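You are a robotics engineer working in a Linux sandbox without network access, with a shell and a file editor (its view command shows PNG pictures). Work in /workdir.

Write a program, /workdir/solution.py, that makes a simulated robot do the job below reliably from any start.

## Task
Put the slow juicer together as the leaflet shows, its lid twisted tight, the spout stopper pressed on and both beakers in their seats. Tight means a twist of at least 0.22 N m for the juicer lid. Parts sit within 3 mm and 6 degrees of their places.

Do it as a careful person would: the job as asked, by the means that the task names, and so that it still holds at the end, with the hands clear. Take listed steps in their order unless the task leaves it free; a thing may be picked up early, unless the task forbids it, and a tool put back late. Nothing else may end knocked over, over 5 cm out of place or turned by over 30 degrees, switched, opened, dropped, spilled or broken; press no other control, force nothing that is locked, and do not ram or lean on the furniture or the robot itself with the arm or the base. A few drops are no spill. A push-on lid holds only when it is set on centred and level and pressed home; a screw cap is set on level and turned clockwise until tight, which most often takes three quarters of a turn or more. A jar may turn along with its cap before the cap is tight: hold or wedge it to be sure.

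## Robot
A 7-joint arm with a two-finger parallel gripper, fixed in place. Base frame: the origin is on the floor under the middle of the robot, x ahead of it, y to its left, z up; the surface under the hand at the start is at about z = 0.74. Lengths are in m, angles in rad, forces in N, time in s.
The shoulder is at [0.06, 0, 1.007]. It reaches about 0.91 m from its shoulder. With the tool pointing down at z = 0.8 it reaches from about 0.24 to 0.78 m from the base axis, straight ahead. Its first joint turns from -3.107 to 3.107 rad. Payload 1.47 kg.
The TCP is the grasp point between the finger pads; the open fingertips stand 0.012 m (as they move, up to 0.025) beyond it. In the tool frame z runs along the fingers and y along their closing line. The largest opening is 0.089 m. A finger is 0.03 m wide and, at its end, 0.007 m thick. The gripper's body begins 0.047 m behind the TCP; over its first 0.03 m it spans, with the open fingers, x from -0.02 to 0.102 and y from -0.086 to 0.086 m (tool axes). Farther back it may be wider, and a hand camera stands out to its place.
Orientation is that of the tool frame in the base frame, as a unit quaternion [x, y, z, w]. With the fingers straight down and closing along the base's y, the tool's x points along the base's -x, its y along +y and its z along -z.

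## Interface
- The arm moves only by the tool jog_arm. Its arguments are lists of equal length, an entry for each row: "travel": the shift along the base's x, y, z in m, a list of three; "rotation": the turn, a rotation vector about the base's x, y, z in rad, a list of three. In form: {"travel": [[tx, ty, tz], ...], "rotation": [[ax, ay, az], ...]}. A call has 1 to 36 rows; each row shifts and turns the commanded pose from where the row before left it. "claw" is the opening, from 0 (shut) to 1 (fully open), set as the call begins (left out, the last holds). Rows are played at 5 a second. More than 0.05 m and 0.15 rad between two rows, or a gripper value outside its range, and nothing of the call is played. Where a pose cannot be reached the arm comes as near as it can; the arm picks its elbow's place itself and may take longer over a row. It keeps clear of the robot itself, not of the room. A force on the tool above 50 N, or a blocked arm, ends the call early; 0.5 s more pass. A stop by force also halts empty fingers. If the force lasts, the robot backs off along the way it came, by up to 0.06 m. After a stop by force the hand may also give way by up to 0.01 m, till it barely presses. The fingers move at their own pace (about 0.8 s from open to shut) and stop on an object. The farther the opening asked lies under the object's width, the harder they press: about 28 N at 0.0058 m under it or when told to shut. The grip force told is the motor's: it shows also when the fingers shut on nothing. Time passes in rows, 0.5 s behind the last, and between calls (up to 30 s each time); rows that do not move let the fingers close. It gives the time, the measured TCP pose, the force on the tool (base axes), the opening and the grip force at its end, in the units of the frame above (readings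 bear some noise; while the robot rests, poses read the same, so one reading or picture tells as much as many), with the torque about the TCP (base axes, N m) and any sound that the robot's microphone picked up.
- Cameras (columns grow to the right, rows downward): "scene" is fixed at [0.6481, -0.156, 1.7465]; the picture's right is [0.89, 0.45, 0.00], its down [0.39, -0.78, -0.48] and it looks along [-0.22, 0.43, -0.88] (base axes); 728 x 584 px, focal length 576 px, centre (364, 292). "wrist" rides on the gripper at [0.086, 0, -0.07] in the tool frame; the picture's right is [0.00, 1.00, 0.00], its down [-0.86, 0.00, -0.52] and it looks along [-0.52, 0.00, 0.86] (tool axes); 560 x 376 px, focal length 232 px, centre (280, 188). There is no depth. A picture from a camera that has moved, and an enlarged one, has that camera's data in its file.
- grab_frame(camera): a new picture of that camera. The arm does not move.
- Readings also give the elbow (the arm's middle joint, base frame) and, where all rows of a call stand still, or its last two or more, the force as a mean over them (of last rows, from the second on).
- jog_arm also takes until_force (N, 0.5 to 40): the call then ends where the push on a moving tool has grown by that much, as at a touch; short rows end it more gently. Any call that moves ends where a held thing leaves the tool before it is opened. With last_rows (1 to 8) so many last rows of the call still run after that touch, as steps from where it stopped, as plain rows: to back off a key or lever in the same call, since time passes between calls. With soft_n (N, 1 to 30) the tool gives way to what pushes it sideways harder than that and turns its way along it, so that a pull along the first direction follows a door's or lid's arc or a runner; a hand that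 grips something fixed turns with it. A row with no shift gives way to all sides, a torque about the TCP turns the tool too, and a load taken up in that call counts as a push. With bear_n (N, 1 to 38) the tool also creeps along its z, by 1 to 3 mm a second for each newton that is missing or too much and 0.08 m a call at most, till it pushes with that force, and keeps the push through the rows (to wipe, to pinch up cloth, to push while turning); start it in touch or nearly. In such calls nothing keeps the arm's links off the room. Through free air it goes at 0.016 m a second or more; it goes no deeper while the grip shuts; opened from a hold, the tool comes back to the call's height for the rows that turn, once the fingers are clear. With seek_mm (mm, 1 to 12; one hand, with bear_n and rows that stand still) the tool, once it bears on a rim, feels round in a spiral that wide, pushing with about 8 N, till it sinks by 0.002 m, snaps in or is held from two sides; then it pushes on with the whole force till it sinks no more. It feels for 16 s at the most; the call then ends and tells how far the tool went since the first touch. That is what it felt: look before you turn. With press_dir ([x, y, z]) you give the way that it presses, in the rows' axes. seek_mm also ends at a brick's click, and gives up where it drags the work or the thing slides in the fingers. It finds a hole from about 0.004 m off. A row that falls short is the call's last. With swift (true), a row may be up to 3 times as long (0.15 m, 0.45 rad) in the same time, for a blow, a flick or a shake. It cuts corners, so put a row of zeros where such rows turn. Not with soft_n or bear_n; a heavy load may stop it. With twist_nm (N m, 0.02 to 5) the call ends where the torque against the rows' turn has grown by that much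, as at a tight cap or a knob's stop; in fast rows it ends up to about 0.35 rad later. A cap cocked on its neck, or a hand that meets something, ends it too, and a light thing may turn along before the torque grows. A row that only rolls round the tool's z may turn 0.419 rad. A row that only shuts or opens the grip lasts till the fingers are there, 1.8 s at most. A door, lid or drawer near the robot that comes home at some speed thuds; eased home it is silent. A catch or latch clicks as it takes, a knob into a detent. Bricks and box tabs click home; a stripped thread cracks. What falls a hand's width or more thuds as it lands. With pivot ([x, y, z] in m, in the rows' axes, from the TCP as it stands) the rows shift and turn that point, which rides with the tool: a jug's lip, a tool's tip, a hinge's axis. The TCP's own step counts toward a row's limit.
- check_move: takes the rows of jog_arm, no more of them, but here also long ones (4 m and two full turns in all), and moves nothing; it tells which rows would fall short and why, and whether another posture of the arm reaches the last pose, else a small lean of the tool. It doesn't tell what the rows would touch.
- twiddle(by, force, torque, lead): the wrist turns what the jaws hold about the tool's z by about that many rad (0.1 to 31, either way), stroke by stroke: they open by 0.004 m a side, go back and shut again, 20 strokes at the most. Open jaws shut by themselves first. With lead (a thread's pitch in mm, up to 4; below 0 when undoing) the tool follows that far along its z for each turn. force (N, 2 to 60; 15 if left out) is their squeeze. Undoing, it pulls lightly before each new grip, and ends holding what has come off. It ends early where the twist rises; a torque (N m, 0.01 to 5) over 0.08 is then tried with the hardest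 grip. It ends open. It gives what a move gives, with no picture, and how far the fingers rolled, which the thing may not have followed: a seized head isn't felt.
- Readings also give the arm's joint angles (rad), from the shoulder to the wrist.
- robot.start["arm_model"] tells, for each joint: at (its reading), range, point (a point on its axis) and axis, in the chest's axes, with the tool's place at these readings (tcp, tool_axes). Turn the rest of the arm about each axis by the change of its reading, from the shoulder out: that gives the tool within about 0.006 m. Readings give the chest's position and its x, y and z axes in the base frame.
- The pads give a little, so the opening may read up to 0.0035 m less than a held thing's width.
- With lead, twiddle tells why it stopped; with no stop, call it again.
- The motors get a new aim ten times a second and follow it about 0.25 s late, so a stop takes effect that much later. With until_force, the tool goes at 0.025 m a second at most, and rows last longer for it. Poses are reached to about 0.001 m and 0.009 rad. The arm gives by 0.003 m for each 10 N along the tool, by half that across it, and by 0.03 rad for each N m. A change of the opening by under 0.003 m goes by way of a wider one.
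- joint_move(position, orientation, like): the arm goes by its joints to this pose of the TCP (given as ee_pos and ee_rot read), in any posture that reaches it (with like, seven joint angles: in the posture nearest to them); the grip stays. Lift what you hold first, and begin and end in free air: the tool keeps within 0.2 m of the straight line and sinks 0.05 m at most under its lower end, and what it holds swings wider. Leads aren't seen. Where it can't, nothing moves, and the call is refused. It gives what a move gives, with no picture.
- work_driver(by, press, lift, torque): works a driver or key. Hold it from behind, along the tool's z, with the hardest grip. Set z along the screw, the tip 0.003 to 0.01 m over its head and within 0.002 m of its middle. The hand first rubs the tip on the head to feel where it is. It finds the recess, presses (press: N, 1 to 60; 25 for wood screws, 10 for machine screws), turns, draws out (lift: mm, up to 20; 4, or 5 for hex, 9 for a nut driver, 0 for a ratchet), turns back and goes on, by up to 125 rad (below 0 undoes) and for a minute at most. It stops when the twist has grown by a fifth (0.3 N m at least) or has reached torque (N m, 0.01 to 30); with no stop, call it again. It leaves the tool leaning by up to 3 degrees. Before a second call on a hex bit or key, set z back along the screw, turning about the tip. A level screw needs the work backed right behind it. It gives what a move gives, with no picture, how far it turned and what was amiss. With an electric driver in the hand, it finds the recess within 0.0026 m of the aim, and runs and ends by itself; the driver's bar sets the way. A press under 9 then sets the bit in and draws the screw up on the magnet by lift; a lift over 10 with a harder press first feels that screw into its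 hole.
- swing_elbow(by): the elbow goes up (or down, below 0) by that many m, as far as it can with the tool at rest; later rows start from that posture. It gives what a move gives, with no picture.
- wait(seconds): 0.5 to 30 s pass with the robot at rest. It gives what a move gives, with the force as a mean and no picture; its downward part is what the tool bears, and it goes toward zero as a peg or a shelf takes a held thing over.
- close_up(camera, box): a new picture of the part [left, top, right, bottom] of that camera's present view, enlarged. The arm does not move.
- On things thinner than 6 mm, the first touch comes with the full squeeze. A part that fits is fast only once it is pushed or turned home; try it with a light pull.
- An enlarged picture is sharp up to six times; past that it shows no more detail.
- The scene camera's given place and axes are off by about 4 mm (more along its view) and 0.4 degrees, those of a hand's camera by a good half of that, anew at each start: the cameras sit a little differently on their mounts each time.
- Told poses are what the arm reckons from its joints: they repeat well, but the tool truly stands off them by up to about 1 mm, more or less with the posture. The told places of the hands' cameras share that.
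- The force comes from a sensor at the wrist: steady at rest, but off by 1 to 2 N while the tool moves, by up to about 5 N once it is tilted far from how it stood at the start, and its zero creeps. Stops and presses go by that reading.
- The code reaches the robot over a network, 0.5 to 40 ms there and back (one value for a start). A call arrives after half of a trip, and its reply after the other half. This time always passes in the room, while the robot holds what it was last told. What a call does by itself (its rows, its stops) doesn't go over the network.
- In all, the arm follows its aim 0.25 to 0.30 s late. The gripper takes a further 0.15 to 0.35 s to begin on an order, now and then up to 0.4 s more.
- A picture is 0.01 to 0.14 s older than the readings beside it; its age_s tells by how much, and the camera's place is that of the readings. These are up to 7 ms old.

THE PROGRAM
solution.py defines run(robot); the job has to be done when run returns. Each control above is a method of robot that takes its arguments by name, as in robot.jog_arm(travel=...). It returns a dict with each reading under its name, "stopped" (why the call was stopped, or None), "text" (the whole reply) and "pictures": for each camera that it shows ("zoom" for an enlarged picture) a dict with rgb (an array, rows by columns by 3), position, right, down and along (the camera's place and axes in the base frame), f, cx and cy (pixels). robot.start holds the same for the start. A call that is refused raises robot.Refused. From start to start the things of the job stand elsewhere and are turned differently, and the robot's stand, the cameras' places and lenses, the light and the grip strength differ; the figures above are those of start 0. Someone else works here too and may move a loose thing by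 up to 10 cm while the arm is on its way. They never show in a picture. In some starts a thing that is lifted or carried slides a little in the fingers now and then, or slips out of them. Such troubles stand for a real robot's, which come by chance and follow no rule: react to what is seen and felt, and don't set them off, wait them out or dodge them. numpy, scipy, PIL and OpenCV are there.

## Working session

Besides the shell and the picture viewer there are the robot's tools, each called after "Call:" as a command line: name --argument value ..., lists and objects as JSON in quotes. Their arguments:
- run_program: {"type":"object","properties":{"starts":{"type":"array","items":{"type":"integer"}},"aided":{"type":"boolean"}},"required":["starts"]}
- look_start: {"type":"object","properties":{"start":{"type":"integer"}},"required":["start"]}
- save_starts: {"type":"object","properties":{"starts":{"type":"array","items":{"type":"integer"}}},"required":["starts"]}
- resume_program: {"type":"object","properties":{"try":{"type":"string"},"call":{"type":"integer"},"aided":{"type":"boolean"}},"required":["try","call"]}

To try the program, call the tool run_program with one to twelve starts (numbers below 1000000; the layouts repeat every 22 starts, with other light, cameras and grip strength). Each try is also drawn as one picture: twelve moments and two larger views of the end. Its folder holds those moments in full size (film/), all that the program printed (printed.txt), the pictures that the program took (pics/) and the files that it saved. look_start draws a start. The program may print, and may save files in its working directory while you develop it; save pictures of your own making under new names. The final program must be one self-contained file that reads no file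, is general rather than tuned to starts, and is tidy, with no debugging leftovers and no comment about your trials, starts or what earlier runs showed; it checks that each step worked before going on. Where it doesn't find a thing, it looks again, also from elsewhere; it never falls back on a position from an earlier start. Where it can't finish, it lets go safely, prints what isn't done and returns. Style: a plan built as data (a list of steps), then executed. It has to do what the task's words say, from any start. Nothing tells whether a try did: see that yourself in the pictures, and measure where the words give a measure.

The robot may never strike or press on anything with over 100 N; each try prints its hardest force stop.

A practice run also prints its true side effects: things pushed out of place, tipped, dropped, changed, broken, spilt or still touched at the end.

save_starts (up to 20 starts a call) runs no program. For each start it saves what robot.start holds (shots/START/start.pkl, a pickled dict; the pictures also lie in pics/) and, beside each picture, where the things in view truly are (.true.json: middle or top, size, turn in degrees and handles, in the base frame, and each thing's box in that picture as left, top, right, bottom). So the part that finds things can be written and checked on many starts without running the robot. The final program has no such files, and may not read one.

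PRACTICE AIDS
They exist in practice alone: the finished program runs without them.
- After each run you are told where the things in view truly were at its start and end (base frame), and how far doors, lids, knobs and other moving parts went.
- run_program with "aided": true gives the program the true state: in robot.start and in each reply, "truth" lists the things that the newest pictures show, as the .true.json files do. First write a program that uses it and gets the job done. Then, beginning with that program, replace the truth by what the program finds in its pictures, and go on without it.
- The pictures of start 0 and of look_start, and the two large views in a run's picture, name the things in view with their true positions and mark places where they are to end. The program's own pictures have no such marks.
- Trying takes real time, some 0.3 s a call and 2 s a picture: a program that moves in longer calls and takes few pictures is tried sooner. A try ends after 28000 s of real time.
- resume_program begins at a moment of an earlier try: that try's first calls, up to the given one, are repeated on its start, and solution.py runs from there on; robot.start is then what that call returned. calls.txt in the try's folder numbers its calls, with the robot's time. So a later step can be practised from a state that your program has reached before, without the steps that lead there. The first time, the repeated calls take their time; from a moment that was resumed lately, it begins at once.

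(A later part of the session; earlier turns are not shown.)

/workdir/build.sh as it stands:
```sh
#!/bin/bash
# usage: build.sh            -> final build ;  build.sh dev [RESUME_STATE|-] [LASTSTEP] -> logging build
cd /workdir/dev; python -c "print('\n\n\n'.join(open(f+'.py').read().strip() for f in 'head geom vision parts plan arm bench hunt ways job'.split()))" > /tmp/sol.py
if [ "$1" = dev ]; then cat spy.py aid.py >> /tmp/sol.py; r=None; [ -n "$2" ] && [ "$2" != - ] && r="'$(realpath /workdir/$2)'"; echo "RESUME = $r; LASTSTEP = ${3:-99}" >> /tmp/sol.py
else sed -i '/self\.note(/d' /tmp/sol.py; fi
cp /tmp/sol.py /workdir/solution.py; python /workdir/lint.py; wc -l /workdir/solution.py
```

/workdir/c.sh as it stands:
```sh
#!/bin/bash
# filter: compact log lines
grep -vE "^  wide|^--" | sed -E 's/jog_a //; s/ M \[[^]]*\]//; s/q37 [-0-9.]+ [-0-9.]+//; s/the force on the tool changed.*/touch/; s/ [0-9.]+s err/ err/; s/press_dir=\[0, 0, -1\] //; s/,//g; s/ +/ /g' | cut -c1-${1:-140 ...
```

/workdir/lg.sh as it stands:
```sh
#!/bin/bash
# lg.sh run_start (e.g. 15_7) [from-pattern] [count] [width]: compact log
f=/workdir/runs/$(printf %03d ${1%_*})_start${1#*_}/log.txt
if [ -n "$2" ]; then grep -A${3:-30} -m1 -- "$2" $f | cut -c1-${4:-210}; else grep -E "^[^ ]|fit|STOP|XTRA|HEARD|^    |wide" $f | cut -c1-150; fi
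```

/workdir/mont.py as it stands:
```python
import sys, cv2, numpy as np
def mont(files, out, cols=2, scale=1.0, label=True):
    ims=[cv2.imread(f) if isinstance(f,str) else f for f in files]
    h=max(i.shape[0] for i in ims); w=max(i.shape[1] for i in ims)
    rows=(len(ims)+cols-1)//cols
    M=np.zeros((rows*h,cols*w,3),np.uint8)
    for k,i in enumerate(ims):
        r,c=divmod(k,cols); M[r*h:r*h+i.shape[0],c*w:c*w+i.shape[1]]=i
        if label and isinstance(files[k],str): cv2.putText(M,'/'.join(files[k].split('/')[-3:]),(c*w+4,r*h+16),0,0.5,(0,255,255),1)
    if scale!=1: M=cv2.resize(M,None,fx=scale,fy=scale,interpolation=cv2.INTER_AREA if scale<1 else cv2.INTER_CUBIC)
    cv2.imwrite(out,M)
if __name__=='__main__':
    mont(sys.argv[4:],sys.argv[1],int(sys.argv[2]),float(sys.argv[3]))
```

Call:
run_program --starts '[73,20,21,77,78,79,80,81,82,83,84,85]'

```text
start 73: the simulator could not run this start; take another

start 20: the simulator could not run this start; take another

start 21: the program ran to its end; ended at 718 s after 417 calls; force stops 0; side effects: none; picture: runs/030_start21/film.png
truly, at the start (base frame, m): juicer base middle [0.478, 0.472, 0.815], turned 130.0 degrees; juice beaker middle [0.079, 0.813, 0.78], turned 1.0 degrees; pulp beaker middle [0.83, 0.178, 0.78], turned 103.0 degrees; juice sieve middle [0.258, 0.422, 0.755], turned 151.0 degrees; juicer bowl middle [0.311, 0.711, 0.767], turned -49.0 degrees; pulp gate middle [0.333, 0.358, 0.762], turned -59.0 degrees; sealing ring middle [0.387, 0.317, 0.746], turned 143.0 degrees; wiper cage middle [0.795, 0.39, 0.773], turned 138.0 degrees; strainer basket middle [0.562, 0.183, 0.781], turned -26.0 degrees; juicer auger middle [0.669, 0.06,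 0.782], turned -158.0 degrees; feed hopper middle [0.102, 0.646, 0.76], turned -57.0 degrees; food pusher middle [0.586, 0.286, 0.783], turned -51.0 degrees; spout stopper middle [0.285, 0.512, 0.75], turned -63.0 degrees; juicer lid middle [0.215, 0.61, 0.79], turned -45.0 degrees
truly, at the end (base frame, m): juicer base middle [0.478, 0.472, 0.815], turned 130.0 degrees; juice beaker middle [0.41, 0.554, 0.793], turned -109.0 degrees; pulp beaker middle [0.545, 0.39, 0.793], turned -172.0 degrees; juice sieve middle [0.41, 0.555, 0.83], turned -169.0 degrees; juicer bowl middle [0.476, 0.473, 0.882], turned 129.0 degrees; pulp gate middle [0.532, 0.404, 0.877], turned -141.0 degrees; wiper cage middle [0.477, 0.472, 0.893], turned 148.0 degrees; strainer basket middle [0.478, 0.473, 0.901], turned 1.0 degrees; juicer auger middle [0.478, 0.472, 0.916], turned -116.0 degrees; feed hopper middle [0.478, 0.472, 1.008], turned -29.0 degrees; food pusher middle [0.478, 0.472, 1.004], turned -39.0 degrees; spout stopper middle [0.424, 0.538, 0.881], turned -7.0 degrees; juicer lid middle [0.478, 0.472, 0.952], turned 120.0 degrees; small drying stand middle [0.334, 0.358, 0.746], turned -59.0 degrees
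The juicer is put together.

start 77: the program ran to its end; ended at 695 s after 405 calls; force stops 0; side effects: none; picture: runs/030_start77/film.png
truly, at the start (base frame, m): juicer base middle [0.482, 0.344, 0.815], turned -38.0 degrees; juice beaker middle [0.015, 0.641, 0.78], turned 140.0 degrees; pulp beaker middle [0.727, -0.005, 0.78], turned 127.0 degrees; juice sieve middle [0.309, 0.31, 0.755], turned -154.0 degrees; juicer bowl middle [0.324, 0.596, 0.767], turned -60.0 degrees; pulp gate middle [0.479, 0.174, 0.762], turned -57.0 degrees; sealing ring middle [0.346, 0.201, 0.746], turned -50.0 degrees; wiper cage middle [0.763, 0.303, 0.773], turned -34.0 degrees; strainer basket middle [0.61, 0.075, 0.781], turned -67.0 degrees; juicer auger middle [0.836, 0.184, 0.782], turned -28.0 degrees; feed hopper middle [0.066, 0.527, 0.76], turned -73.0 degrees; food pusher middle [0.451, 0.096, 0.783], turned -33.0 degrees; spout stopper middle [0.186, 0.311, 0.75], turned 128.0 degrees; juicer lid middle [0.213, 0.427, 0.79], turned -60.0 degrees; slow juicer leaflet middle [0.617, 0.587, 0.873], turned -43.0 degrees; small drying stand middle [0.479, 0.174, 0.746], turned -57.0 degrees
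truly, at the end (base frame, m): juicer base middle [0.482, 0.344, 0.815], turned -38.0 degrees; juice beaker middle [0.566, 0.279, 0.793], turned 26.0 degrees; pulp beaker middle [0.398, 0.411, 0.793], turned -105.0 degrees; juice sieve middle [0.566, 0.28, 0.83], turned 124.0 degrees; juicer bowl middle [0.483, 0.344, 0.882], turned -39.0 degrees; pulp gate middle [0.414, 0.399, 0.877], turned 52.0 degrees; wiper cage middle [0.482, 0.345, 0.893], turned 2.0 degrees; strainer basket middle [0.482, 0.344, 0.901], turned -46.0 degrees; juicer auger middle [0.481, 0.345, 0.916], turned -7.0 degrees; feed hopper middle [0.483, 0.345, 1.008], turned -148.0 degrees; food pusher middle [0.483, 0.345, 1.004], turned -15.0 degrees; spout stopper middle [0.548, 0.292, 0.881], turned 40.0 degrees; juicer lid middle [0.482, 0.345, 0.952], turned 88.0 degrees; small drying stand middle [0.479, 0.174, 0.746], turned -58.0 degrees
set in bowl: the bowl does not go into its seat
The juicer is put together.

start 78: the program ran to its end; ended at 689 s after 405 calls; force stops 0; side effects: none; picture: runs/030_start78/film.png
truly, at the start (base frame, m): juicer base middle [0.374, 0.429, 0.815], turned -44.0 degrees; juice beaker middle [0.093, 0.678, 0.78], turned -129.0 degrees; pulp beaker middle [0.701, 0.183, 0.78], turned 105.0 degrees; juice sieve middle [0.201, 0.411, 0.755], turned 64.0 degrees; juicer bowl middle [0.286, 0.742, 0.767], turned 134.0 degrees; pulp gate middle [0.383, 0.241, 0.762], turned -42.0 degrees; sealing ring middle [0.284, 0.246, 0.746], turned -134.0 degrees; wiper cage middle [0.56, 0.287, 0.773], turned 50.0 degrees; strainer basket middle [0.457, 0.177, 0.781], turned -137.0 degrees; juicer auger middle [0.691, 0.008, 0.782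], turned -137.0 degrees; feed hopper middle [0.099, 0.492, 0.76], turned -33.0 degrees; food pusher middle [0.571, 0.071, 0.783], turned 15.0 degrees; spout stopper middle [0.491, 0.458, 0.75], turned -30.0 degrees; juicer lid middle [0.191, 0.615, 0.79], turned -46.0 degrees; small drying stand middle [0.383, 0.241, 0.746], turned -42.0 degrees
truly, at the end (base frame, m): juicer base middle [0.374, 0.429, 0.815], turned -44.0 degrees; juice beaker middle [0.451, 0.355, 0.793], turned 97.0 degrees; pulp beaker middle [0.298, 0.503, 0.793], turned -149.0 degrees; juice sieve middle [0.452, 0.356, 0.83], turned -26.0 degrees; juicer bowl middle [0.376, 0.427, 0.882], turned -45.0 degrees; pulp gate middle [0.314, 0.49, 0.877], turned 45.0 degrees; wiper cage middle [0.375, 0.428, 0.893], turned 61.0 degrees; strainer basket middle [0.375, 0.428, 0.901], turned -108.0 degrees; juicer auger middle [0.375, 0.429, 0.916], turned -78.0 degrees; feed hopper middle [0.375, 0.429, 1.008], turned -90.0 degrees; food pusher middle [0.376, 0.429, 1.004], turned 48.0 degrees; spout stopper middle [0.434, 0.368, 0.881], turned -58.0 degrees; juicer lid middle [0.375, 0.429, 0.952], turned 126.0 degrees; small drying stand middle [0.383, 0.241, 0.746], turned -42.0 degrees; slow juicer leaflet middle [0.604, 0.567, 0.873], turned -48.0 degrees
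The juicer is put together.

start 79: the program ran to its end; ended at 684 s after 405 calls; force stops 0; side effects: none; picture: runs/030_start79/film.png
truly, at the start (base frame, m): juicer base middle [0.479, 0.479, 0.815], turned -53.0 degrees; juice beaker middle [0.116, 0.732, 0.78], turned 69.0 degrees; pulp beaker middle [0.518, 0.124, 0.78], turned -129.0 degrees; juice sieve middle [0.258, 0.432, 0.755], turned -47.0 degrees; juicer bowl middle [0.291, 0.778, 0.767], turned -41.0 degrees; pulp gate middle [0.352, 0.307, 0.762], turned -20.0 degrees; sealing ring middle [0.411, 0.358, 0.746], turned -5.0 degrees; wiper cage middle [0.699, 0.336, 0.773], turned -54.0 degrees; strainer basket middle [0.565, 0.251, 0.781], turned -39.0 degrees; juicer auger middle [0.694, 0.178, 0.782], turned -117.0 degrees; feed hopper middle [-0.002, 0.671, 0.76], turned -45.0 degrees; food pusher middle [0.629, 0.113, 0.783], turned 135.0 degrees; spout stopper middle [0.43, 0.298, 0.75], turned 84.0 degrees; juicer lid middle [0.213, 0.609, 0.79], turned 5.0 degrees; small drying stand middle [0.352, 0.307, 0.746], turned -20.0 degrees
truly, at the end (base frame, m): juicer base middle [0.479, 0.479, 0.815], turned -53.0 degrees; juice beaker middle [0.544, 0.394, 0.793], turned 76.0 degrees; pulp beaker middle [0.416, 0.563, 0.793], turned -33.0 degrees; juice sieve middle [0.544, 0.394, 0.83], turned -10.0 degrees; juicer bowl middle [0.48, 0.477, 0.882], turned -54.0 degrees; pulp gate middle [0.428, 0.549, 0.877], turned 36.0 degrees; wiper cage middle [0.479, 0.479, 0.893], turned -2.0 degrees; strainer basket middle [0.479, 0.479, 0.901], turned -19.0 degrees; juicer auger middle [0.479, 0.479, 0.916], turned -82.0 degrees; feed hopper middle [0.479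, 0.479, 1.008], turned -26.0 degrees; food pusher middle [0.48, 0.48, 1.004], turned 167.0 degrees; spout stopper middle [0.529, 0.41, 0.881], turned -166.0 degrees; juicer lid middle [0.479, 0.479, 0.952], turned 167.0 degrees; small drying stand middle [0.353, 0.307, 0.746], turned -20.0 degrees
The juicer is put together.

start 80: the program ran to its end; ended at 672 s after 407 calls; force stops 0; side effects: none; picture: runs/030_start80/film.png
truly, at the start (base frame, m): juicer base middle [0.355, 0.468, 0.815], turned -47.0 degrees; juice beaker middle [-0.009, 0.724, 0.78], turned 170.0 degrees; pulp beaker middle [0.711, 0.177, 0.78], turned -167.0 degrees; juice sieve middle [0.215, 0.332, 0.755], turned 127.0 degrees; juicer bowl middle [0.145, 0.793, 0.767], turned -37.0 degrees; pulp gate middle [0.319, 0.256, 0.762], turned -59.0 degrees; sealing ring middle [0.593, 0.274, 0.746], turned -155.0 degrees; wiper cage middle [0.569, 0.373, 0.773], turned -47.0 degrees; strainer basket middle [0.466, 0.264, 0.781], turned 59.0 degrees; juicer auger middle [0.488, 0.127, 0.782], turned 58.0 degrees; feed hopper middle [-0.085, 0.598, 0.76], turned 31.0 degrees; food pusher middle [0.563, 0.206, 0.783], turned -171.0 degrees; spout stopper middle [0.476, 0.535, 0.75], turned 56.0 degrees; juicer lid middle [0.11, 0.58, 0.79], turned 80.0 degrees; small drying stand middle [0.319, 0.256, 0.746], turned -59.0 degrees
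truly, at the end (base frame, m): juicer base middle [0.355, 0.468, 0.815], turned -47.0 degrees; juice beaker middle [0.427, 0.39, 0.793], turned -177.0 degrees; pulp beaker middle [0.283, 0.547, 0.793], turned -64.0 degrees; juice sieve middle [0.427, 0.39, 0.83], turned 170.0 degrees; juicer bowl middle [0.356, 0.467, 0.882], turned -47.0 degrees; pulp gate middle [0.295, 0.532, 0.877], turned 43.0 degrees; wiper cage middle [0.355, 0.469, 0.893], turned -19.0 degrees; strainer basket middle [0.355, 0.468, 0.901], turned 89.0 degrees; juicer auger middle [0.354, 0.467, 0.916], turned 102.0 degrees; feed hopper middle [0.355, 0.468, 1.008], turned -8.0 degrees; food pusher middle [0.355, 0.468, 1.004], turned -135.0 degrees; spout stopper middle [0.413, 0.406, 0.881], turned 113.0 degrees; juicer lid middle [0.355, 0.468, 0.952], turned -128.0 degrees; small drying stand middle [0.319, 0.257, 0.746], turned -59.0 degrees
The juicer is put together.

start 81: the simulator could not run this start; take another

start 82: the program ran to its end; ended at 710 s after 420 calls; force stops 0; side effects: none; picture: runs/030_start82/film.png
truly, at the start (base frame, m): juicer base middle [0.438, 0.39, 0.815], turned 142.0 degrees; juice beaker middle [0.154, 0.498, 0.78], turned 68.0 degrees; pulp beaker middle [0.787, -0.052, 0.78], turned 12.0 degrees; juice sieve middle [0.343, 0.273, 0.755], turned -41.0 degrees; juicer bowl middle [0.28, 0.679, 0.767], turned -86.0 degrees; pulp gate middle [0.369, 0.157, 0.762], turned -73.0 degrees; sealing ring middle [0.549, 0.219, 0.746], turned 74.0 degrees; wiper cage middle [0.699, 0.207, 0.773], turned -77.0 degrees; strainer basket middle [0.62, 0.078, 0.781], turned -24.0 degrees; juicer auger middle [0.535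, -0.014, 0.782], turned -11.0 degrees; feed hopper middle [0.006, 0.565, 0.76], turned -4.0 degrees; food pusher middle [0.456, 0.049, 0.783], turned -103.0 degrees; spout stopper middle [0.51, 0.517, 0.75], turned 108.0 degrees; juicer lid middle [0.231, 0.365, 0.79], turned 144.0 degrees; small drying stand middle [0.369, 0.157, 0.746], turned -73.0 degrees
truly, at the end (base frame, m): juicer base middle [0.438, 0.39, 0.815], turned 142.0 degrees; juice beaker middle [0.356, 0.456, 0.793], turned 120.0 degrees; pulp beaker middle [0.522, 0.325, 0.793], turned -26.0 degrees; juice sieve middle [0.357, 0.456, 0.83], turned 70.0 degrees; juicer bowl middle [0.437, 0.391, 0.882], turned 141.0 degrees; pulp gate middle [0.506, 0.335, 0.877], turned -130.0 degrees; wiper cage middle [0.438, 0.39, 0.893], turned -69.0 degrees; strainer basket middle [0.439, 0.39, 0.901], turned 12.0 degrees; juicer auger middle [0.438, 0.39, 0.916], turned 48.0 degrees; feed hopper middle [0.438, 0.391, 1.008], turned -31.0 degrees; food pusher middle [0.438, 0.39, 1.004], turned -57.0 degrees; spout stopper middle [0.372, 0.444, 0.881], turned 69.0 degrees; juicer lid middle [0.438, 0.39, 0.952], turned -43.0 degrees
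set in auger: stopped in row 10: the held thing left the tool
The juicer is put together.

start 83: the simulator could not run this start; take another

start 84: the simulator could not run this start; take another

start 85: the program ran to its end; ended at 1250 s after 580 calls; force stops 0; side effects: none; picture: runs/030_start85/film.png
truly, at the start (base frame, m): juicer base middle [0.481, 0.382, 0.815], turned -45.0 degrees; juice beaker middle [0.19, 0.623, 0.78], turned 5.0 degrees; pulp beaker middle [0.749, 0.037, 0.78], turned -36.0 degrees; juice sieve middle [0.332, 0.305, 0.755], turned 168.0 degrees; juicer bowl middle [0.386, 0.692, 0.767], turned -41.0 degrees; pulp gate middle [0.438, 0.201, 0.762], turned -36.0 degrees; sealing ring middle [0.489, 0.233, 0.746], turned 32.0 degrees; wiper cage middle [0.616, 0.171, 0.773], turned -81.0 degrees; strainer basket middle [0.515, 0.087, 0.781], turned 131.0 degrees; juicer auger middle [0.838, 0.225, 0.782], turned 57.0 degrees; feed hopper middle [0.034, 0.59, 0.76], turned 33.0 degrees; food pusher middle [0.684, 0.259, 0.783], turned -145.0 degrees; spout stopper middle [0.227, 0.32, 0.75], turned -156.0 degrees; juicer lid middle [0.222, 0.45, 0.79], turned 51.0 degrees; small drying stand middle [0.438, 0.201, 0.746], turned -36.0 degrees
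truly, at the end (base frame, m): juicer base middle [0.481, 0.382, 0.815], turned -45.0 degrees; juice beaker middle [0.556, 0.307, 0.793], turned -101.0 degrees; pulp beaker middle [0.405, 0.456, 0.793], turned -87.0 degrees; juice sieve middle [0.556, 0.307, 0.83], turned 93.0 degrees; juicer bowl middle [0.482, 0.381, 0.882], turned -45.0 degrees; pulp gate middle [0.418, 0.444, 0.877], turned 45.0 degrees; wiper cage middle [0.48, 0.383, 0.893], turned -113.0 degrees; strainer basket middle [0.481, 0.383, 0.901], turned 160.0 degrees; juicer auger middle [0.48, 0.382, 0.916], turned 87.0 degrees; feed hopper middle [0.481, 0.382, 1.008], turned -37.0 degrees; food pusher middle [0.481, 0.382, 1.004], turned -126.0 degrees; spout stopper middle [0.54, 0.322, 0.881], turned 98.0 degrees; juicer lid middle [0.48, 0.382, 0.952], turned 126.0 degrees; small drying stand middle [0.439, 0.201, 0.746], turned -36.0 degrees
set in cage: the cage does not sit in the fingers as it should
set in cage: the cage does not sit in the fingers as it should
set in lid: stopped in row 10: the held thing left the tool
set in lid: stopped in row 19: the held thing left the tool
The juicer is put together.
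```

```bash
cd /workdir; ls -d runs/030*; for s in 73 20 81 83 84; do ls runs/030_start$s 2>&1 | head -5; done; ls runs/030_start21; cat runs/030_start21/printed.txt; free -m; df -h /workdir | tail -1; du -sh runs
```

```text
runs/030_start20
runs/030_start21
runs/030_start73
runs/030_start77
runs/030_start78
runs/030_start79
runs/030_start80
runs/030_start81
runs/030_start82
runs/030_start83
runs/030_start84
runs/030_start85
pics
printed.txt
solution.py
pics
printed.txt
solution.py
pics
printed.txt
solution.py
pics
printed.txt
solution.py
pics
printed.txt
solution.py
calls.txt
film
film.png
pics
printed.txt
solution.py
The juicer is put together.
               total        used        free      shared  buff/cache   available
Mem:            3984         402        2862          13         982        3582
Swap:              0           0           0
/dev/vda        252G   19G   64G  23% /
17G	runs
```

View /workdir/runs/030_start85/film.png

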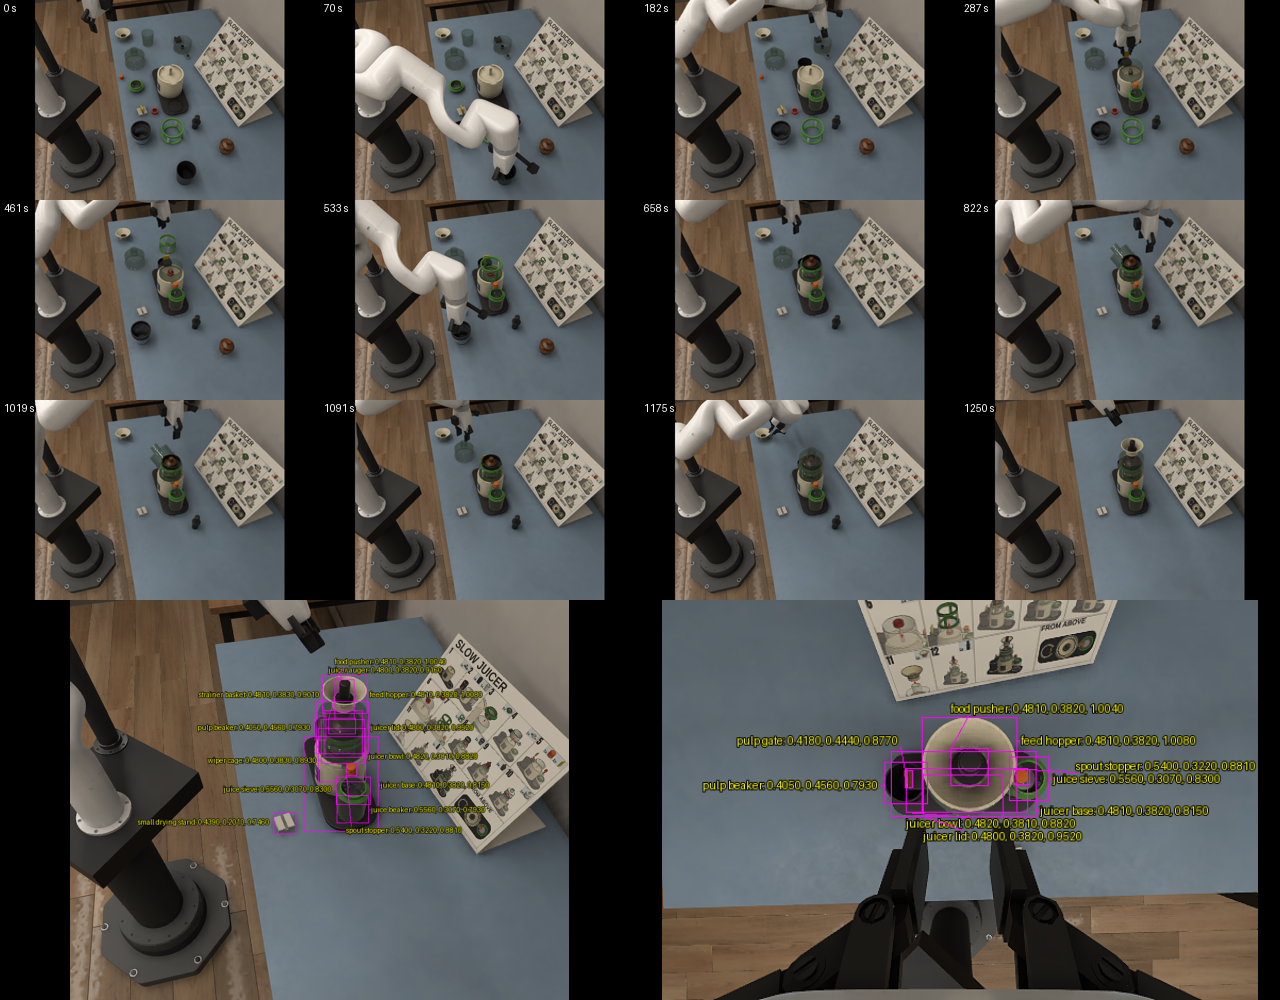

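```bash
cd /workdir; for s in 73 20 81 83 84 21 77 78 79 80 82 85; do echo "$s: $(ls runs/030_start$s/pics | grep -c png) pics, first $(ls -l --time-style=+%H:%M runs/030_start$s/pics -tr | sed -n 2p | awk '{print $6,$7}') last $(ls -l --time-style=+%H:%M runs/030_start$s/pics -tr | tail -1 | awk '{print $6,$7}') printed: $(cat runs/030_start$s/printed.txt | tr '\n' '|' | cut -c1-200)"; done; dmesg 2>/dev/null | tail -8
```

```text
73: 98 pics, first 00:00 334_scene.png last 00:00 000_scene.json printed: 
20: 90 pics, first 00:00 288_zoom.png last 00:00 000_scene.json printed: set in juice beaker: the juice beaker does not sit in the fingers as it should|set in juice beaker: the juice beaker does not sit in the fingers as it should|
81: 99 pics, first 00:00 329_scene.png last 00:00 000_scene.json printed: 
83: 108 pics, first 00:00 338_scene.png last 00:00 000_scene.json printed: 
84: 101 pics, first 00:00 342_zoom.png last 00:00 000_scene.json printed: 
21: 127 pics, first 00:00 451_zoom.png last 00:00 000_scene.json printed: The juicer is put together.|
77: 128 pics, first 00:00 439_zoom.png last 00:00 000_scene.json printed: set in bowl: the bowl does not go into its seat|The juicer is put together.|
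78: 121 pics, first 00:00 442_zoom.png last 00:00 000_scene.json printed: The juicer is put together.|
79: 126 pics, first 00:00 441_zoom.png last 00:00 000_scene.json printed: The juicer is put together.|
80: 129 pics, first 00:00 445_zoom.png last 00:00 000_scene.json printed: The juicer is put together.|
82: 133 pics, first 00:00 455_zoom.png last 00:00 000_scene.json printed: set in auger: stopped in row 10: the held thing left the tool|The juicer is put together.|
85: 181 pics, first 00:00 625_zoom.png last 00:00 000_scene.json printed: set in cage: the cage does not sit in the fingers as it should|set in cage: the cage does not sit in the fingers as it should|set in lid: stopped in row 10: the held thing left the tool|set in lid: st
```

```bash
cd /workdir; ls runs/030_start20/pics | grep png | sed -n 25,62p | tr '\n' ' '; cat > tmp/mon.sh <<'E'
#!/bin/bash
while true; do echo "$(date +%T) $(free -m | awk '/Mem/{print "used",$3,"avail",$7}') $(ps -eo rss,comm --sort=-rss | awk 'NR>1 && $1>50000{printf "%d:%s ",$1/1024,$2}')"; sleep 30; done
E
chmod +x tmp/mon.sh; nohup tmp/mon.sh > tmp/mon.txt 2>&1 &
sleep 1; cat tmp/mon.txt; /usr/bin/time -v python -c "import solution" 2>&1 | grep Maximum
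```

```text
048_zoom.png 051_scene.png 053_zoom.png 055_scene.png 057_zoom.png 067_zoom.png 072_zoom.png 082_zoom.png 084_scene.png 086_zoom.png 088_scene.png 090_zoom.png 094_wrist.png 095_zoom.png 097_scene.png 099_zoom.png 101_scene.png 103_zoom.png 112_zoom.png 115_zoom.png 119_zoom.png 127_wrist.png 131_zoom.png 134_zoom.png 138_zoom.png 141_scene.png 143_zoom.png 145_scene.png 147_zoom.png 155_zoom.png 164_wrist.png 168_zoom.png 172_zoom.png 175_zoom.png 178_scene.png 180_zoom.png 182_scene.png 184_zoom.png 11:20:56 used 408 avail 3576 
```

```bash
cd /workdir; P=runs/030_start20/pics; python mont.py tmp/m.png 3 0.75 $P/103_zoom.png $P/112_zoom.png $P/115_zoom.png $P/119_zoom.png $P/147_zoom.png $P/184_zoom.png; ls $P | grep png | sed -n 63,70p | tr '\n' ' '
```

```text
192_zoom.png 197_zoom.png 203_zoom.png 205_scene.png 207_zoom.png 209_scene.png 211_zoom.png 218_zoom.png 
```

View /workdir/tmp/m.png

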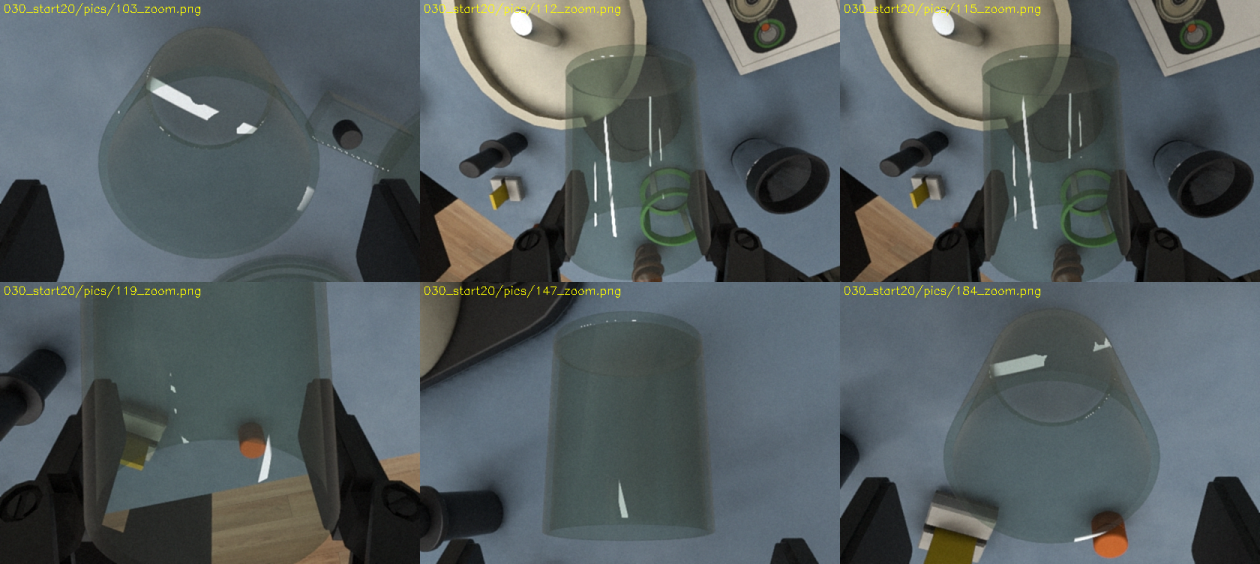

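```bash
cd /workdir; ./build.sh dev
```

```text
2137 /workdir/solution.py
```

Call:
run_program --starts '[20,85,77,73]' --aided true

```text
start 20: the program ran to its end; ended at 889 s after 493 calls; force stops 0; side effects: none; picture: runs/031_start20/film.png
truly, at the start (base frame, m): juicer base middle [0.497, 0.408, 0.815], turned -50.0 degrees; juice beaker middle [0.132, 0.714, 0.78], turned 53.0 degrees; pulp beaker middle [0.599, -0.043, 0.78], turned 108.0 degrees; juice sieve middle [0.233, 0.319, 0.755], turned 26.0 degrees; juicer bowl middle [0.326, 0.624, 0.767], turned 140.0 degrees; pulp gate middle [0.378, 0.19, 0.762], turned -84.0 degrees; sealing ring middle [0.277, 0.454, 0.746], turned 126.0 degrees; wiper cage middle [0.635, 0.22, 0.773], turned 137.0 degrees; strainer basket middle [0.748, 0.306, 0.781], turned 0.0 degrees; juicer auger middle [0.627, 0.076, 0.782], turned 121.0 degrees; feed hopper middle [0.011, 0.559, 0.76], turned -36.0 degrees; food pusher middle [0.396, 0.274, 0.783], turned -166.0 degrees; spout stopper middle [0.42, 0.106, 0.75], turned 166.0 degrees; juicer lid middle [0.206, 0.542, 0.79], turned -46.0 degrees; small drying stand middle [0.378, 0.19, 0.746], turned -84.0 degrees
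truly, at the end (base frame, m): juicer base middle [0.497, 0.408, 0.815], turned -50.0 degrees; juice beaker middle [0.565, 0.326, 0.793], turned -134.0 degrees; pulp beaker middle [0.429, 0.49, 0.793], turned -138.0 degrees; juice sieve middle [0.565, 0.327, 0.83], turned -54.0 degrees; juicer bowl middle [0.498, 0.406, 0.882], turned -51.0 degrees; pulp gate middle [0.443, 0.476, 0.877], turned 39.0 degrees; wiper cage middle [0.497, 0.408, 0.893], turned 161.0 degrees; strainer basket middle [0.497, 0.408, 0.901], turned 9.0 degrees; juicer auger middle [0.496, 0.407, 0.916], turned 145.0 degrees; feed hopper middle [0.497, 0.409, 1.008], turned 6.0 degrees; food pusher middle [0.496, 0.409, 1.004], turned -153.0 degrees; spout stopper middle [0.55, 0.342, 0.881], turned 100.0 degrees; juicer lid middle [0.497, 0.408, 0.952], turned 103.0 degrees; small drying stand middle [0.378, 0.191, 0.746], turned -84.0 degrees
set in juice beaker: the juice beaker does not sit in the fingers as it should
set in juice beaker: the juice beaker does not sit in the fingers as it should
set in juice beaker: the arm fell short of its goal
set in juice beaker: the juice beaker does not sit in the fingers as it should
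The juicer is put together.
real 1147

start 85: the program ran to its end; ended at 726 s after 450 calls; force stops 0; side effects: none; picture: runs/031_start85/film.png
truly, at the start (base frame, m): juicer base middle [0.481, 0.382, 0.815], turned -45.0 degrees; juice beaker middle [0.19, 0.623, 0.78], turned 5.0 degrees; pulp beaker middle [0.749, 0.037, 0.78], turned -36.0 degrees; juice sieve middle [0.332, 0.305, 0.755], turned 168.0 degrees; juicer bowl middle [0.386, 0.692, 0.767], turned -41.0 degrees; pulp gate middle [0.438, 0.201, 0.762], turned -36.0 degrees; sealing ring middle [0.489, 0.233, 0.746], turned 32.0 degrees; wiper cage middle [0.616, 0.171, 0.773], turned -81.0 degrees; strainer basket middle [0.515, 0.087, 0.781], turned 131.0 degrees; juicer auger middle [0.838, 0.225, 0.782], turned 57.0 degrees; feed hopper middle [0.034, 0.59, 0.76], turned 33.0 degrees; food pusher middle [0.684, 0.259, 0.783], turned -145.0 degrees; spout stopper middle [0.227, 0.32, 0.75], turned -156.0 degrees; juicer lid middle [0.222, 0.45, 0.79], turned 51.0 degrees; small drying stand middle [0.438, 0.201, 0.746], turned -36.0 degrees
truly, at the end (base frame, m): juicer base middle [0.481, 0.382, 0.815], turned -45.0 degrees; juice beaker middle [0.556, 0.307, 0.793], turned -101.0 degrees; pulp beaker middle [0.406, 0.457, 0.793], turned -51.0 degrees; juice sieve middle [0.556, 0.308, 0.83], turned 150.0 degrees; juicer bowl middle [0.482, 0.381, 0.882], turned -46.0 degrees; pulp gate middle [0.42, 0.444, 0.877], turned 46.0 degrees; wiper cage middle [0.481, 0.383, 0.893], turned -52.0 degrees; strainer basket middle [0.48, 0.382, 0.901], turned 160.0 degrees; juicer auger middle [0.48, 0.381, 0.916], turned 87.0 degrees; feed hopper middle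 [0.481, 0.382, 1.008], turned -49.0 degrees; food pusher middle [0.481, 0.382, 1.004], turned -108.0 degrees; spout stopper middle [0.54, 0.321, 0.881], turned 97.0 degrees; juicer lid middle [0.48, 0.382, 0.952], turned -153.0 degrees; small drying stand middle [0.438, 0.201, 0.746], turned -36.0 degrees
set in hopper: the hopper is not seen in its seat
The juicer is put together.
real 1036

start 77: the program ran to its end; ended at 718 s after 427 calls; force stops 0; side effects: none; picture: runs/031_start77/film.png
truly, at the start (base frame, m): juicer base middle [0.482, 0.344, 0.815], turned -38.0 degrees; juice beaker middle [0.015, 0.641, 0.78], turned 140.0 degrees; pulp beaker middle [0.727, -0.005, 0.78], turned 127.0 degrees; juice sieve middle [0.309, 0.31, 0.755], turned -154.0 degrees; juicer bowl middle [0.324, 0.596, 0.767], turned -60.0 degrees; pulp gate middle [0.479, 0.174, 0.762], turned -57.0 degrees; sealing ring middle [0.346, 0.201, 0.746], turned -50.0 degrees; wiper cage middle [0.763, 0.303, 0.773], turned -34.0 degrees; strainer basket middle [0.61, 0.075, 0.781], turned -67.0 degrees; juicer auger middle [0.836, 0.184, 0.782], turned -28.0 degrees; feed hopper middle [0.066, 0.527, 0.76], turned -73.0 degrees; food pusher middle [0.451, 0.096, 0.783], turned -33.0 degrees; spout stopper middle [0.186, 0.311, 0.75], turned 128.0 degrees; juicer lid middle [0.213, 0.427, 0.79], turned -60.0 degrees; slow juicer leaflet middle [0.617, 0.587, 0.873], turned -43.0 degrees; small drying stand middle [0.479, 0.174, 0.746], turned -57.0 degrees
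truly, at the end (base frame, m): juicer base middle [0.482, 0.344, 0.815], turned -38.0 degrees; juice beaker middle [0.566, 0.28, 0.793], turned 27.0 degrees; pulp beaker middle [0.397, 0.411, 0.793], turned -101.0 degrees; juice sieve middle [0.566, 0.281, 0.83], turned 126.0 degrees; juicer bowl middle [0.484, 0.344, 0.882], turned -39.0 degrees; pulp gate middle [0.415, 0.399, 0.877], turned 52.0 degrees; wiper cage middle [0.483, 0.345, 0.893], turned 2.0 degrees; strainer basket middle [0.482, 0.344, 0.901], turned -18.0 degrees; juicer auger middle [0.481, 0.344, 0.916], turned -8.0 degrees; feed hopper middle [0.482, 0.344, 1.008], turned -144.0 degrees; food pusher middle [0.481, 0.345, 1.004], turned -15.0 degrees; spout stopper middle [0.548, 0.291, 0.881], turned 44.0 degrees; juicer lid middle [0.482, 0.345, 0.952], turned 88.0 degrees; small drying stand middle [0.479, 0.174, 0.746], turned -57.0 degrees
set in basket: stopped in row 3: the held thing left the tool
The juicer is put together.
real 981

start 73: the program ran to its end; ended at 889 s after 498 calls; force stops 0; side effects: none; picture: runs/031_start73/film.png
truly, at the start (base frame, m): juicer base middle [0.476, 0.505, 0.815], turned -44.0 degrees; juice beaker middle [0.262, 0.669, 0.78], turned -105.0 degrees; pulp beaker middle [0.747, 0.074, 0.78], turned -21.0 degrees; juice sieve middle [0.275, 0.475, 0.755], turned -147.0 degrees; juicer bowl middle [0.203, 0.81, 0.767], turned 60.0 degrees; pulp gate middle [0.361, 0.41, 0.762], turned -27.0 degrees; sealing ring middle [0.378, 0.279, 0.746], turned -14.0 degrees; wiper cage middle [0.697, 0.325, 0.773], turned -69.0 degrees; strainer basket middle [0.619, 0.208, 0.781], turned 115.0 degrees; juicer auger middle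 [0.489, 0.177, 0.782], turned -130.0 degrees; feed hopper middle [0.028, 0.669, 0.76], turned 28.0 degrees; food pusher middle [0.446, 0.249, 0.783], turned -165.0 degrees; spout stopper middle [0.519, 0.254, 0.75], turned 147.0 degrees; juicer lid middle [0.165, 0.568, 0.79], turned -49.0 degrees; small drying stand middle [0.361, 0.41, 0.746], turned -27.0 degrees
truly, at the end (base frame, m): juicer base middle [0.476, 0.505, 0.815], turned -44.0 degrees; juice beaker middle [0.553, 0.432, 0.793], turned -74.0 degrees; pulp beaker middle [0.399, 0.579, 0.793], turned 100.0 degrees; juice sieve middle [0.554, 0.433, 0.83], turned 139.0 degrees; juicer bowl middle [0.477, 0.504, 0.882], turned -45.0 degrees; pulp gate middle [0.414, 0.567, 0.877], turned 46.0 degrees; wiper cage middle [0.476, 0.506, 0.893], turned -36.0 degrees; strainer basket middle [0.476, 0.506, 0.901], turned 145.0 degrees; juicer auger middle [0.475, 0.505, 0.916], turned 49.0 degrees; feed hopper middle [0.475, 0.507, 1.008], turned 46.0 degrees; food pusher middle [0.475, 0.507, 1.004], turned -163.0 degrees; spout stopper middle [0.536, 0.446, 0.881], turned 72.0 degrees; juicer lid middle [0.475, 0.506, 0.952], turned 106.0 degrees; small drying stand middle [0.361, 0.41, 0.746], turned -27.0 degrees
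set in auger: the auger slipped out of the fingers
set in auger: the auger does not go into its seat
The juicer is put together.
real 1195
```

```bash
cd /workdir; tail -30 tmp/mon.txt | awk 'NR%6==0'; sort -k3 -n tmp/mon.txt | tail -1; ./lg.sh 31_20 "== 5" 75 | ./c.sh 140 | grep -v swing | head -64
```

```text
11:30:57 used 1568 avail 2416 356:python3.13 339:python3.13 331:python3.13 324:python3.13 
11:33:57 used 1681 avail 2303 368:python3.13 365:python3.13 357:python3.13 351:python3.13 
11:36:57 used 1673 avail 2311 391:python3.13 365:python3.13 365:python3.13 351:python3.13 
11:39:57 used 1062 avail 2921 391:python3.13 365:python3.13 
11:42:57 used 385 avail 3599 
11:38:27 used 1712 avail 2272 391:python3.13 382:python3.13 370:python3.13 365:python3.13 
== 5 set in juice beaker call 68 105.9 143
 #69 t=110.2 n=13 claw=0.96 [130.1 711.0 891.5] F [0.3 0.2 0.0] gap 85.2 0.1 
 fit45 juice beaker 0.71 d [0.1 -2.6 0.0] [0.0 0.0 0.0] at [132.2 712.5 0.0] err [0.2 -1.4 0.0] tilt 0/0.0
 #73 t=113.8 n=2 until_force=8 [132.6 711.1 855.5] F [0.0 -0.1 0.2] gap 85.2 0.0 
 fit46 juice beaker 0.74 d [0.0 -0.1 0.0] [0.0 0.0 0.0] at [132.3 712.5 0.1] err [0.3 -1.3 0.1] tilt 0/0.0
 #77 t=115.9 n=1 [132.4 711.5 847.1] F [0.3 0.3 0.1] gap 85.2 0.0 
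 #78 t=118.7 n=11 until_force=5 [131.8 710.9 806.3] F [0.1 0.3 0.0] gap 85.2 0.0 
 #79 t=120.7 n=1 claw=0.00 [131.6 710.9 806.8] F [-0.1 0.1 0.2] gap 70.9 27.5 
 #80 t=121.9 n=3 [132.5 710.7 840.3] F [0.2 0.3 -1.2] gap 70.9 27.8 
 #81 t=130.0 n=31 [566.8 322.6 911.9] F [0.5 -1.1 5.7] gap 68.8 23.7 
 fit47 juice beaker 0.21 d [0.0 0.0 1.2] [-0.0 0.0 0.0] at [566.9 325.8 103.9] err [3.8 -34.6 -23.1] tilt 66/0.8
 fit48 juice beaker 0.23 d [-0.0 -0.0 -3.9] [-0.2 9.1 0.0] at [565.4 335.9 110.5] err [3.1 -30.7 -17.1] tilt 66/9.8
set in juice beaker: the juice beaker does not sit in the fingers as it should
 #84 t=134.7 n=11 [569.4 316.7 906.0] F [1.6 -10.6 6.9] gap 68.8 23.7 
 fit49 juice beaker 0.20 d [-0.0 -0.1 -25.0] [-0.0 0.0 -0.0] at [569.2 317.7 124.3] err [6.3 -31.8 5.3] tilt 60/0.7
 fit50 juice beaker 0.21 d [1.0 0.1 -5.9] [0.3 9.0 0.0] at [567.1 328.6 106.4] err [5.4 -26.9 -13.0] tilt 60/8.4
set in juice beaker: the juice beaker does not sit in the fingers as it should
 #87 t=141.2 n=14 [489.7 191.9 873.1] F [0.3 0.2 -0.5] gap 68.8 22.6 
set in juice beaker: the arm fell short of its goal
 #88 t=146.3 n=19 [565.3 323.2 906.4] F [0.1 0.0 -0.6] gap 68.8 22.5 
 fit51 juice beaker 0.17 d [0.0 0.0 0.2] [0.0 -0.0 0.0] at [564.8 325.4 99.4] err [5.9 -29.6 -28.6] tilt 71/0.2
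 fit52 juice beaker 0.20 d [1.3 -0.0 0.8] [0.2 4.4 -0.0] at [563.4 331.6 99.2] err [5.2 -26.4 -28.9] tilt 71/4.6
set in juice beaker: the juice beaker does not sit in the fingers as it should
 #91 t=153.2 n=19 [494.4 184.2 876.7] F [0.3 -0.1 -0.5] gap 68.8 22.6 
 fit53 juice beaker 0.23 d [0.0 0.0 -20.4] [0.0 -0.0 0.0] at [497.3 185.0 90.9] err [-24.7 -17.0 -8.1] tilt 71/0.1
 fit54 juice beaker 0.22 d [1.2 0.0 -10.4] [0.2 4.4 -0.0] at [502.5 188.3 81.3] err [-22.0 -15.4 -17.8] tilt 71/4.5
 #94 t=157.7 n=4 until_force=8 [495.3 184.7 821.6] F [0.2 0.1 -0.7] gap 68.8 22.5 
 #95 t=160.3 n=10 until_force=4 [494.7 184.8 798.9] F [0.3 0.1 -0.4] gap 68.8 22.3 
 #96 t=161.4 n=1 claw=0.96 [495.7 184.9 798.5] F [-0.1 0.0 0.0] gap 84.8 0.0 
 #97 t=163.2 n=6 [495.3 184.6 848.6] F [0.1 -0.2 -0.1] gap 84.8 0.1 
 #98 t=166.6 n=14 [405.4 147.6 1160.2] F [0.1 -0.1 0.1] gap 84.8 0.1 
 #101 t=175.2 n=26 claw=1.00 [498.5 145.5 913.7] F [0.7 -0.3 0.0] gap 88.8 0.0 
 #104 t=180.2 n=17 claw=1.00 [536.5 201.5 913.0] F [0.6 -0.3 -0.1] gap 88.8 0.0 
 #107 t=185.7 n=19 claw=1.00 [469.8 214.1 913.9] F [0.2 -0.2 -0.1] gap 88.8 0.1 
 any055 juice beaker merit 1.62 at [496. 185. 34.] tilt 87.0 err [-0.5 -0.8 -0.2] true tilt 87
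 #110 t=216.0 n=20 claw=0.96 [476.4 166.1 893.8] F [-0.7 0.1 0.3] gap 84.8 0.0 
 fit56 juice beaker 0.53 d [-0.2 0.5 0.8] [0.1 0.1 -0.0] at [530.2 205.0 31.8] err [-1.0 -1.6 -0.2] tilt 87/87.0
 #114 t=222.3 n=4 until_force=8 [465.1 134.7 825.1] F [-0.9 0.2 0.0] gap 84.8 0.0 
 fit57 juice beaker 0.57 d [-0.2 0.2 0.7] [0.0 0.0 -0.0] at [530.1 205.3 31.9] err [-1.1 -1.3 -0.1] tilt 87/87.0
 #118 t=224.5 n=1 [467.1 140.3 818.4] F [-0.7 0.1 -0.2] gap 84.8 0.1 
 #119 t=227.3 n=11 until_force=5 [477.0 166.1 788.0] F [-0.7 0.0 0.1] gap 84.8 0.0 
 #120 t=229.3 n=1 claw=0.00 [476.9 166.1 787.9] F [-0.7 -0.2 -0.1] gap 69.2 27.8 
 #121 t=230.6 n=3 [476.8 165.3 822.6] F [-1.0 0.2 -0.5] gap 69.2 27.8 
 #122 t=236.1 n=18 [505.4 173.6 877.8] F [-1.0 0.3 -0.6] gap 69.2 28.0 
 fit58 juice beaker 0.43 d [-0.1 -0.2 -0.3] [0.0 0.0 0.1] at [498.5 184.3 69.7] err [0.6 -2.5 -0.3] tilt 1/0.3
 fit59 juice beaker 0.48 d [-0.8 -0.1 -0.7] [0.2 0.3 0.1] at [498.5 184.7 70.0] err [0.3 -2.0 -0.0] tilt 1/0.4
 #125 t=246.9 n=9 until_force=8 [505.3 174.1 823.2] F [-0.7 0.4 -1.0] gap 69.2 27.8 
 #126 t=249.3 n=10 until_force=4 [505.6 173.9 808.3] F [-0.8 0.3 0.0] gap 69.2 28.1 STOP row 9: touch
 #127 t=250.5 n=1 claw=0.96 [505.5 174.0 808.4] F [-0.7 0.2 0.1] gap 85.2 0.0 
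 #128 t=252.2 n=6 [526.2 137.3 836.0] F [-1.3 0.8 -0.2] gap 85.2 0.1 
 #129 t=258.3 n=27 [405.7 147.7 1160.1] F [0.1 -0.3 0.1] gap 85.2 0.1 
 #133 t=267.9 n=26 claw=1.00 [498.1 145.7 919.2] F [0.5 -0.2 -0.1] gap 88.8 0.0 
 #136 t=272.9 n=17 claw=1.00 [536.7 202.1 920.0] F [0.1 0.5 -0.6] gap 88.8 0.1 
 #139 t=278.2 n=18 claw=1.00 [469.6 213.6 919.8] F [0.4 0.2 -0.2] gap 88.8 0.0 
 any060 juice beaker merit 2.03 at [498. 186. 40.] tilt 0.0 err [-0.1 -1.3 0. ] true tilt 0
 #142 t=309.4 n=18 claw=0.96 [497.8 187.0 889.2] F [0.2 0.1 -0.4] gap 85.2 0.1 
 fit61 juice beaker 0.65 d [-0.1 0.1 -0.0] [0.0 -0.0 -0.0] at [497.9 185.7 -0.0] err [0.0 -1.2 -0.0] tilt 0/0.0
 #146 t=313.0 n=2 until_force=8 [497.7 186.9 854.5] F [0.6 -0.1 -0.2] gap 85.2 0.1 
 fit62 juice beaker 0.71 d [-0.0 -0.1 0.0] [0.0 -0.0 0.0] at [497.9 185.7 0.0] err [-0.0 -1.3 0.0] tilt 0/0.0
 #151 t=316.3 n=1 [498.1 186.7 844.4] F [0.4 -0.1 0.0] gap 85.2 0.1 
 #152 t=319.1 n=11 until_force=5 [498.4 186.7 803.9] F [0.5 0.0 -0.1] gap 85.2 0.1 
 #153 t=321.1 n=1 claw=0.00 [498.5 186.8 804.1] F [0.5 -0.2 0.0] gap 70.5 27.6 
 #154 t=322.2 n=3 [497.8 186.9 839.1] F [0.5 0.0 -0.8] gap 70.5 27.7 
 #155 t=327.4 n=19 [565.8 325.0 903.9] F [0.3 0.1 -0.5] gap 70.5 27.5 
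```

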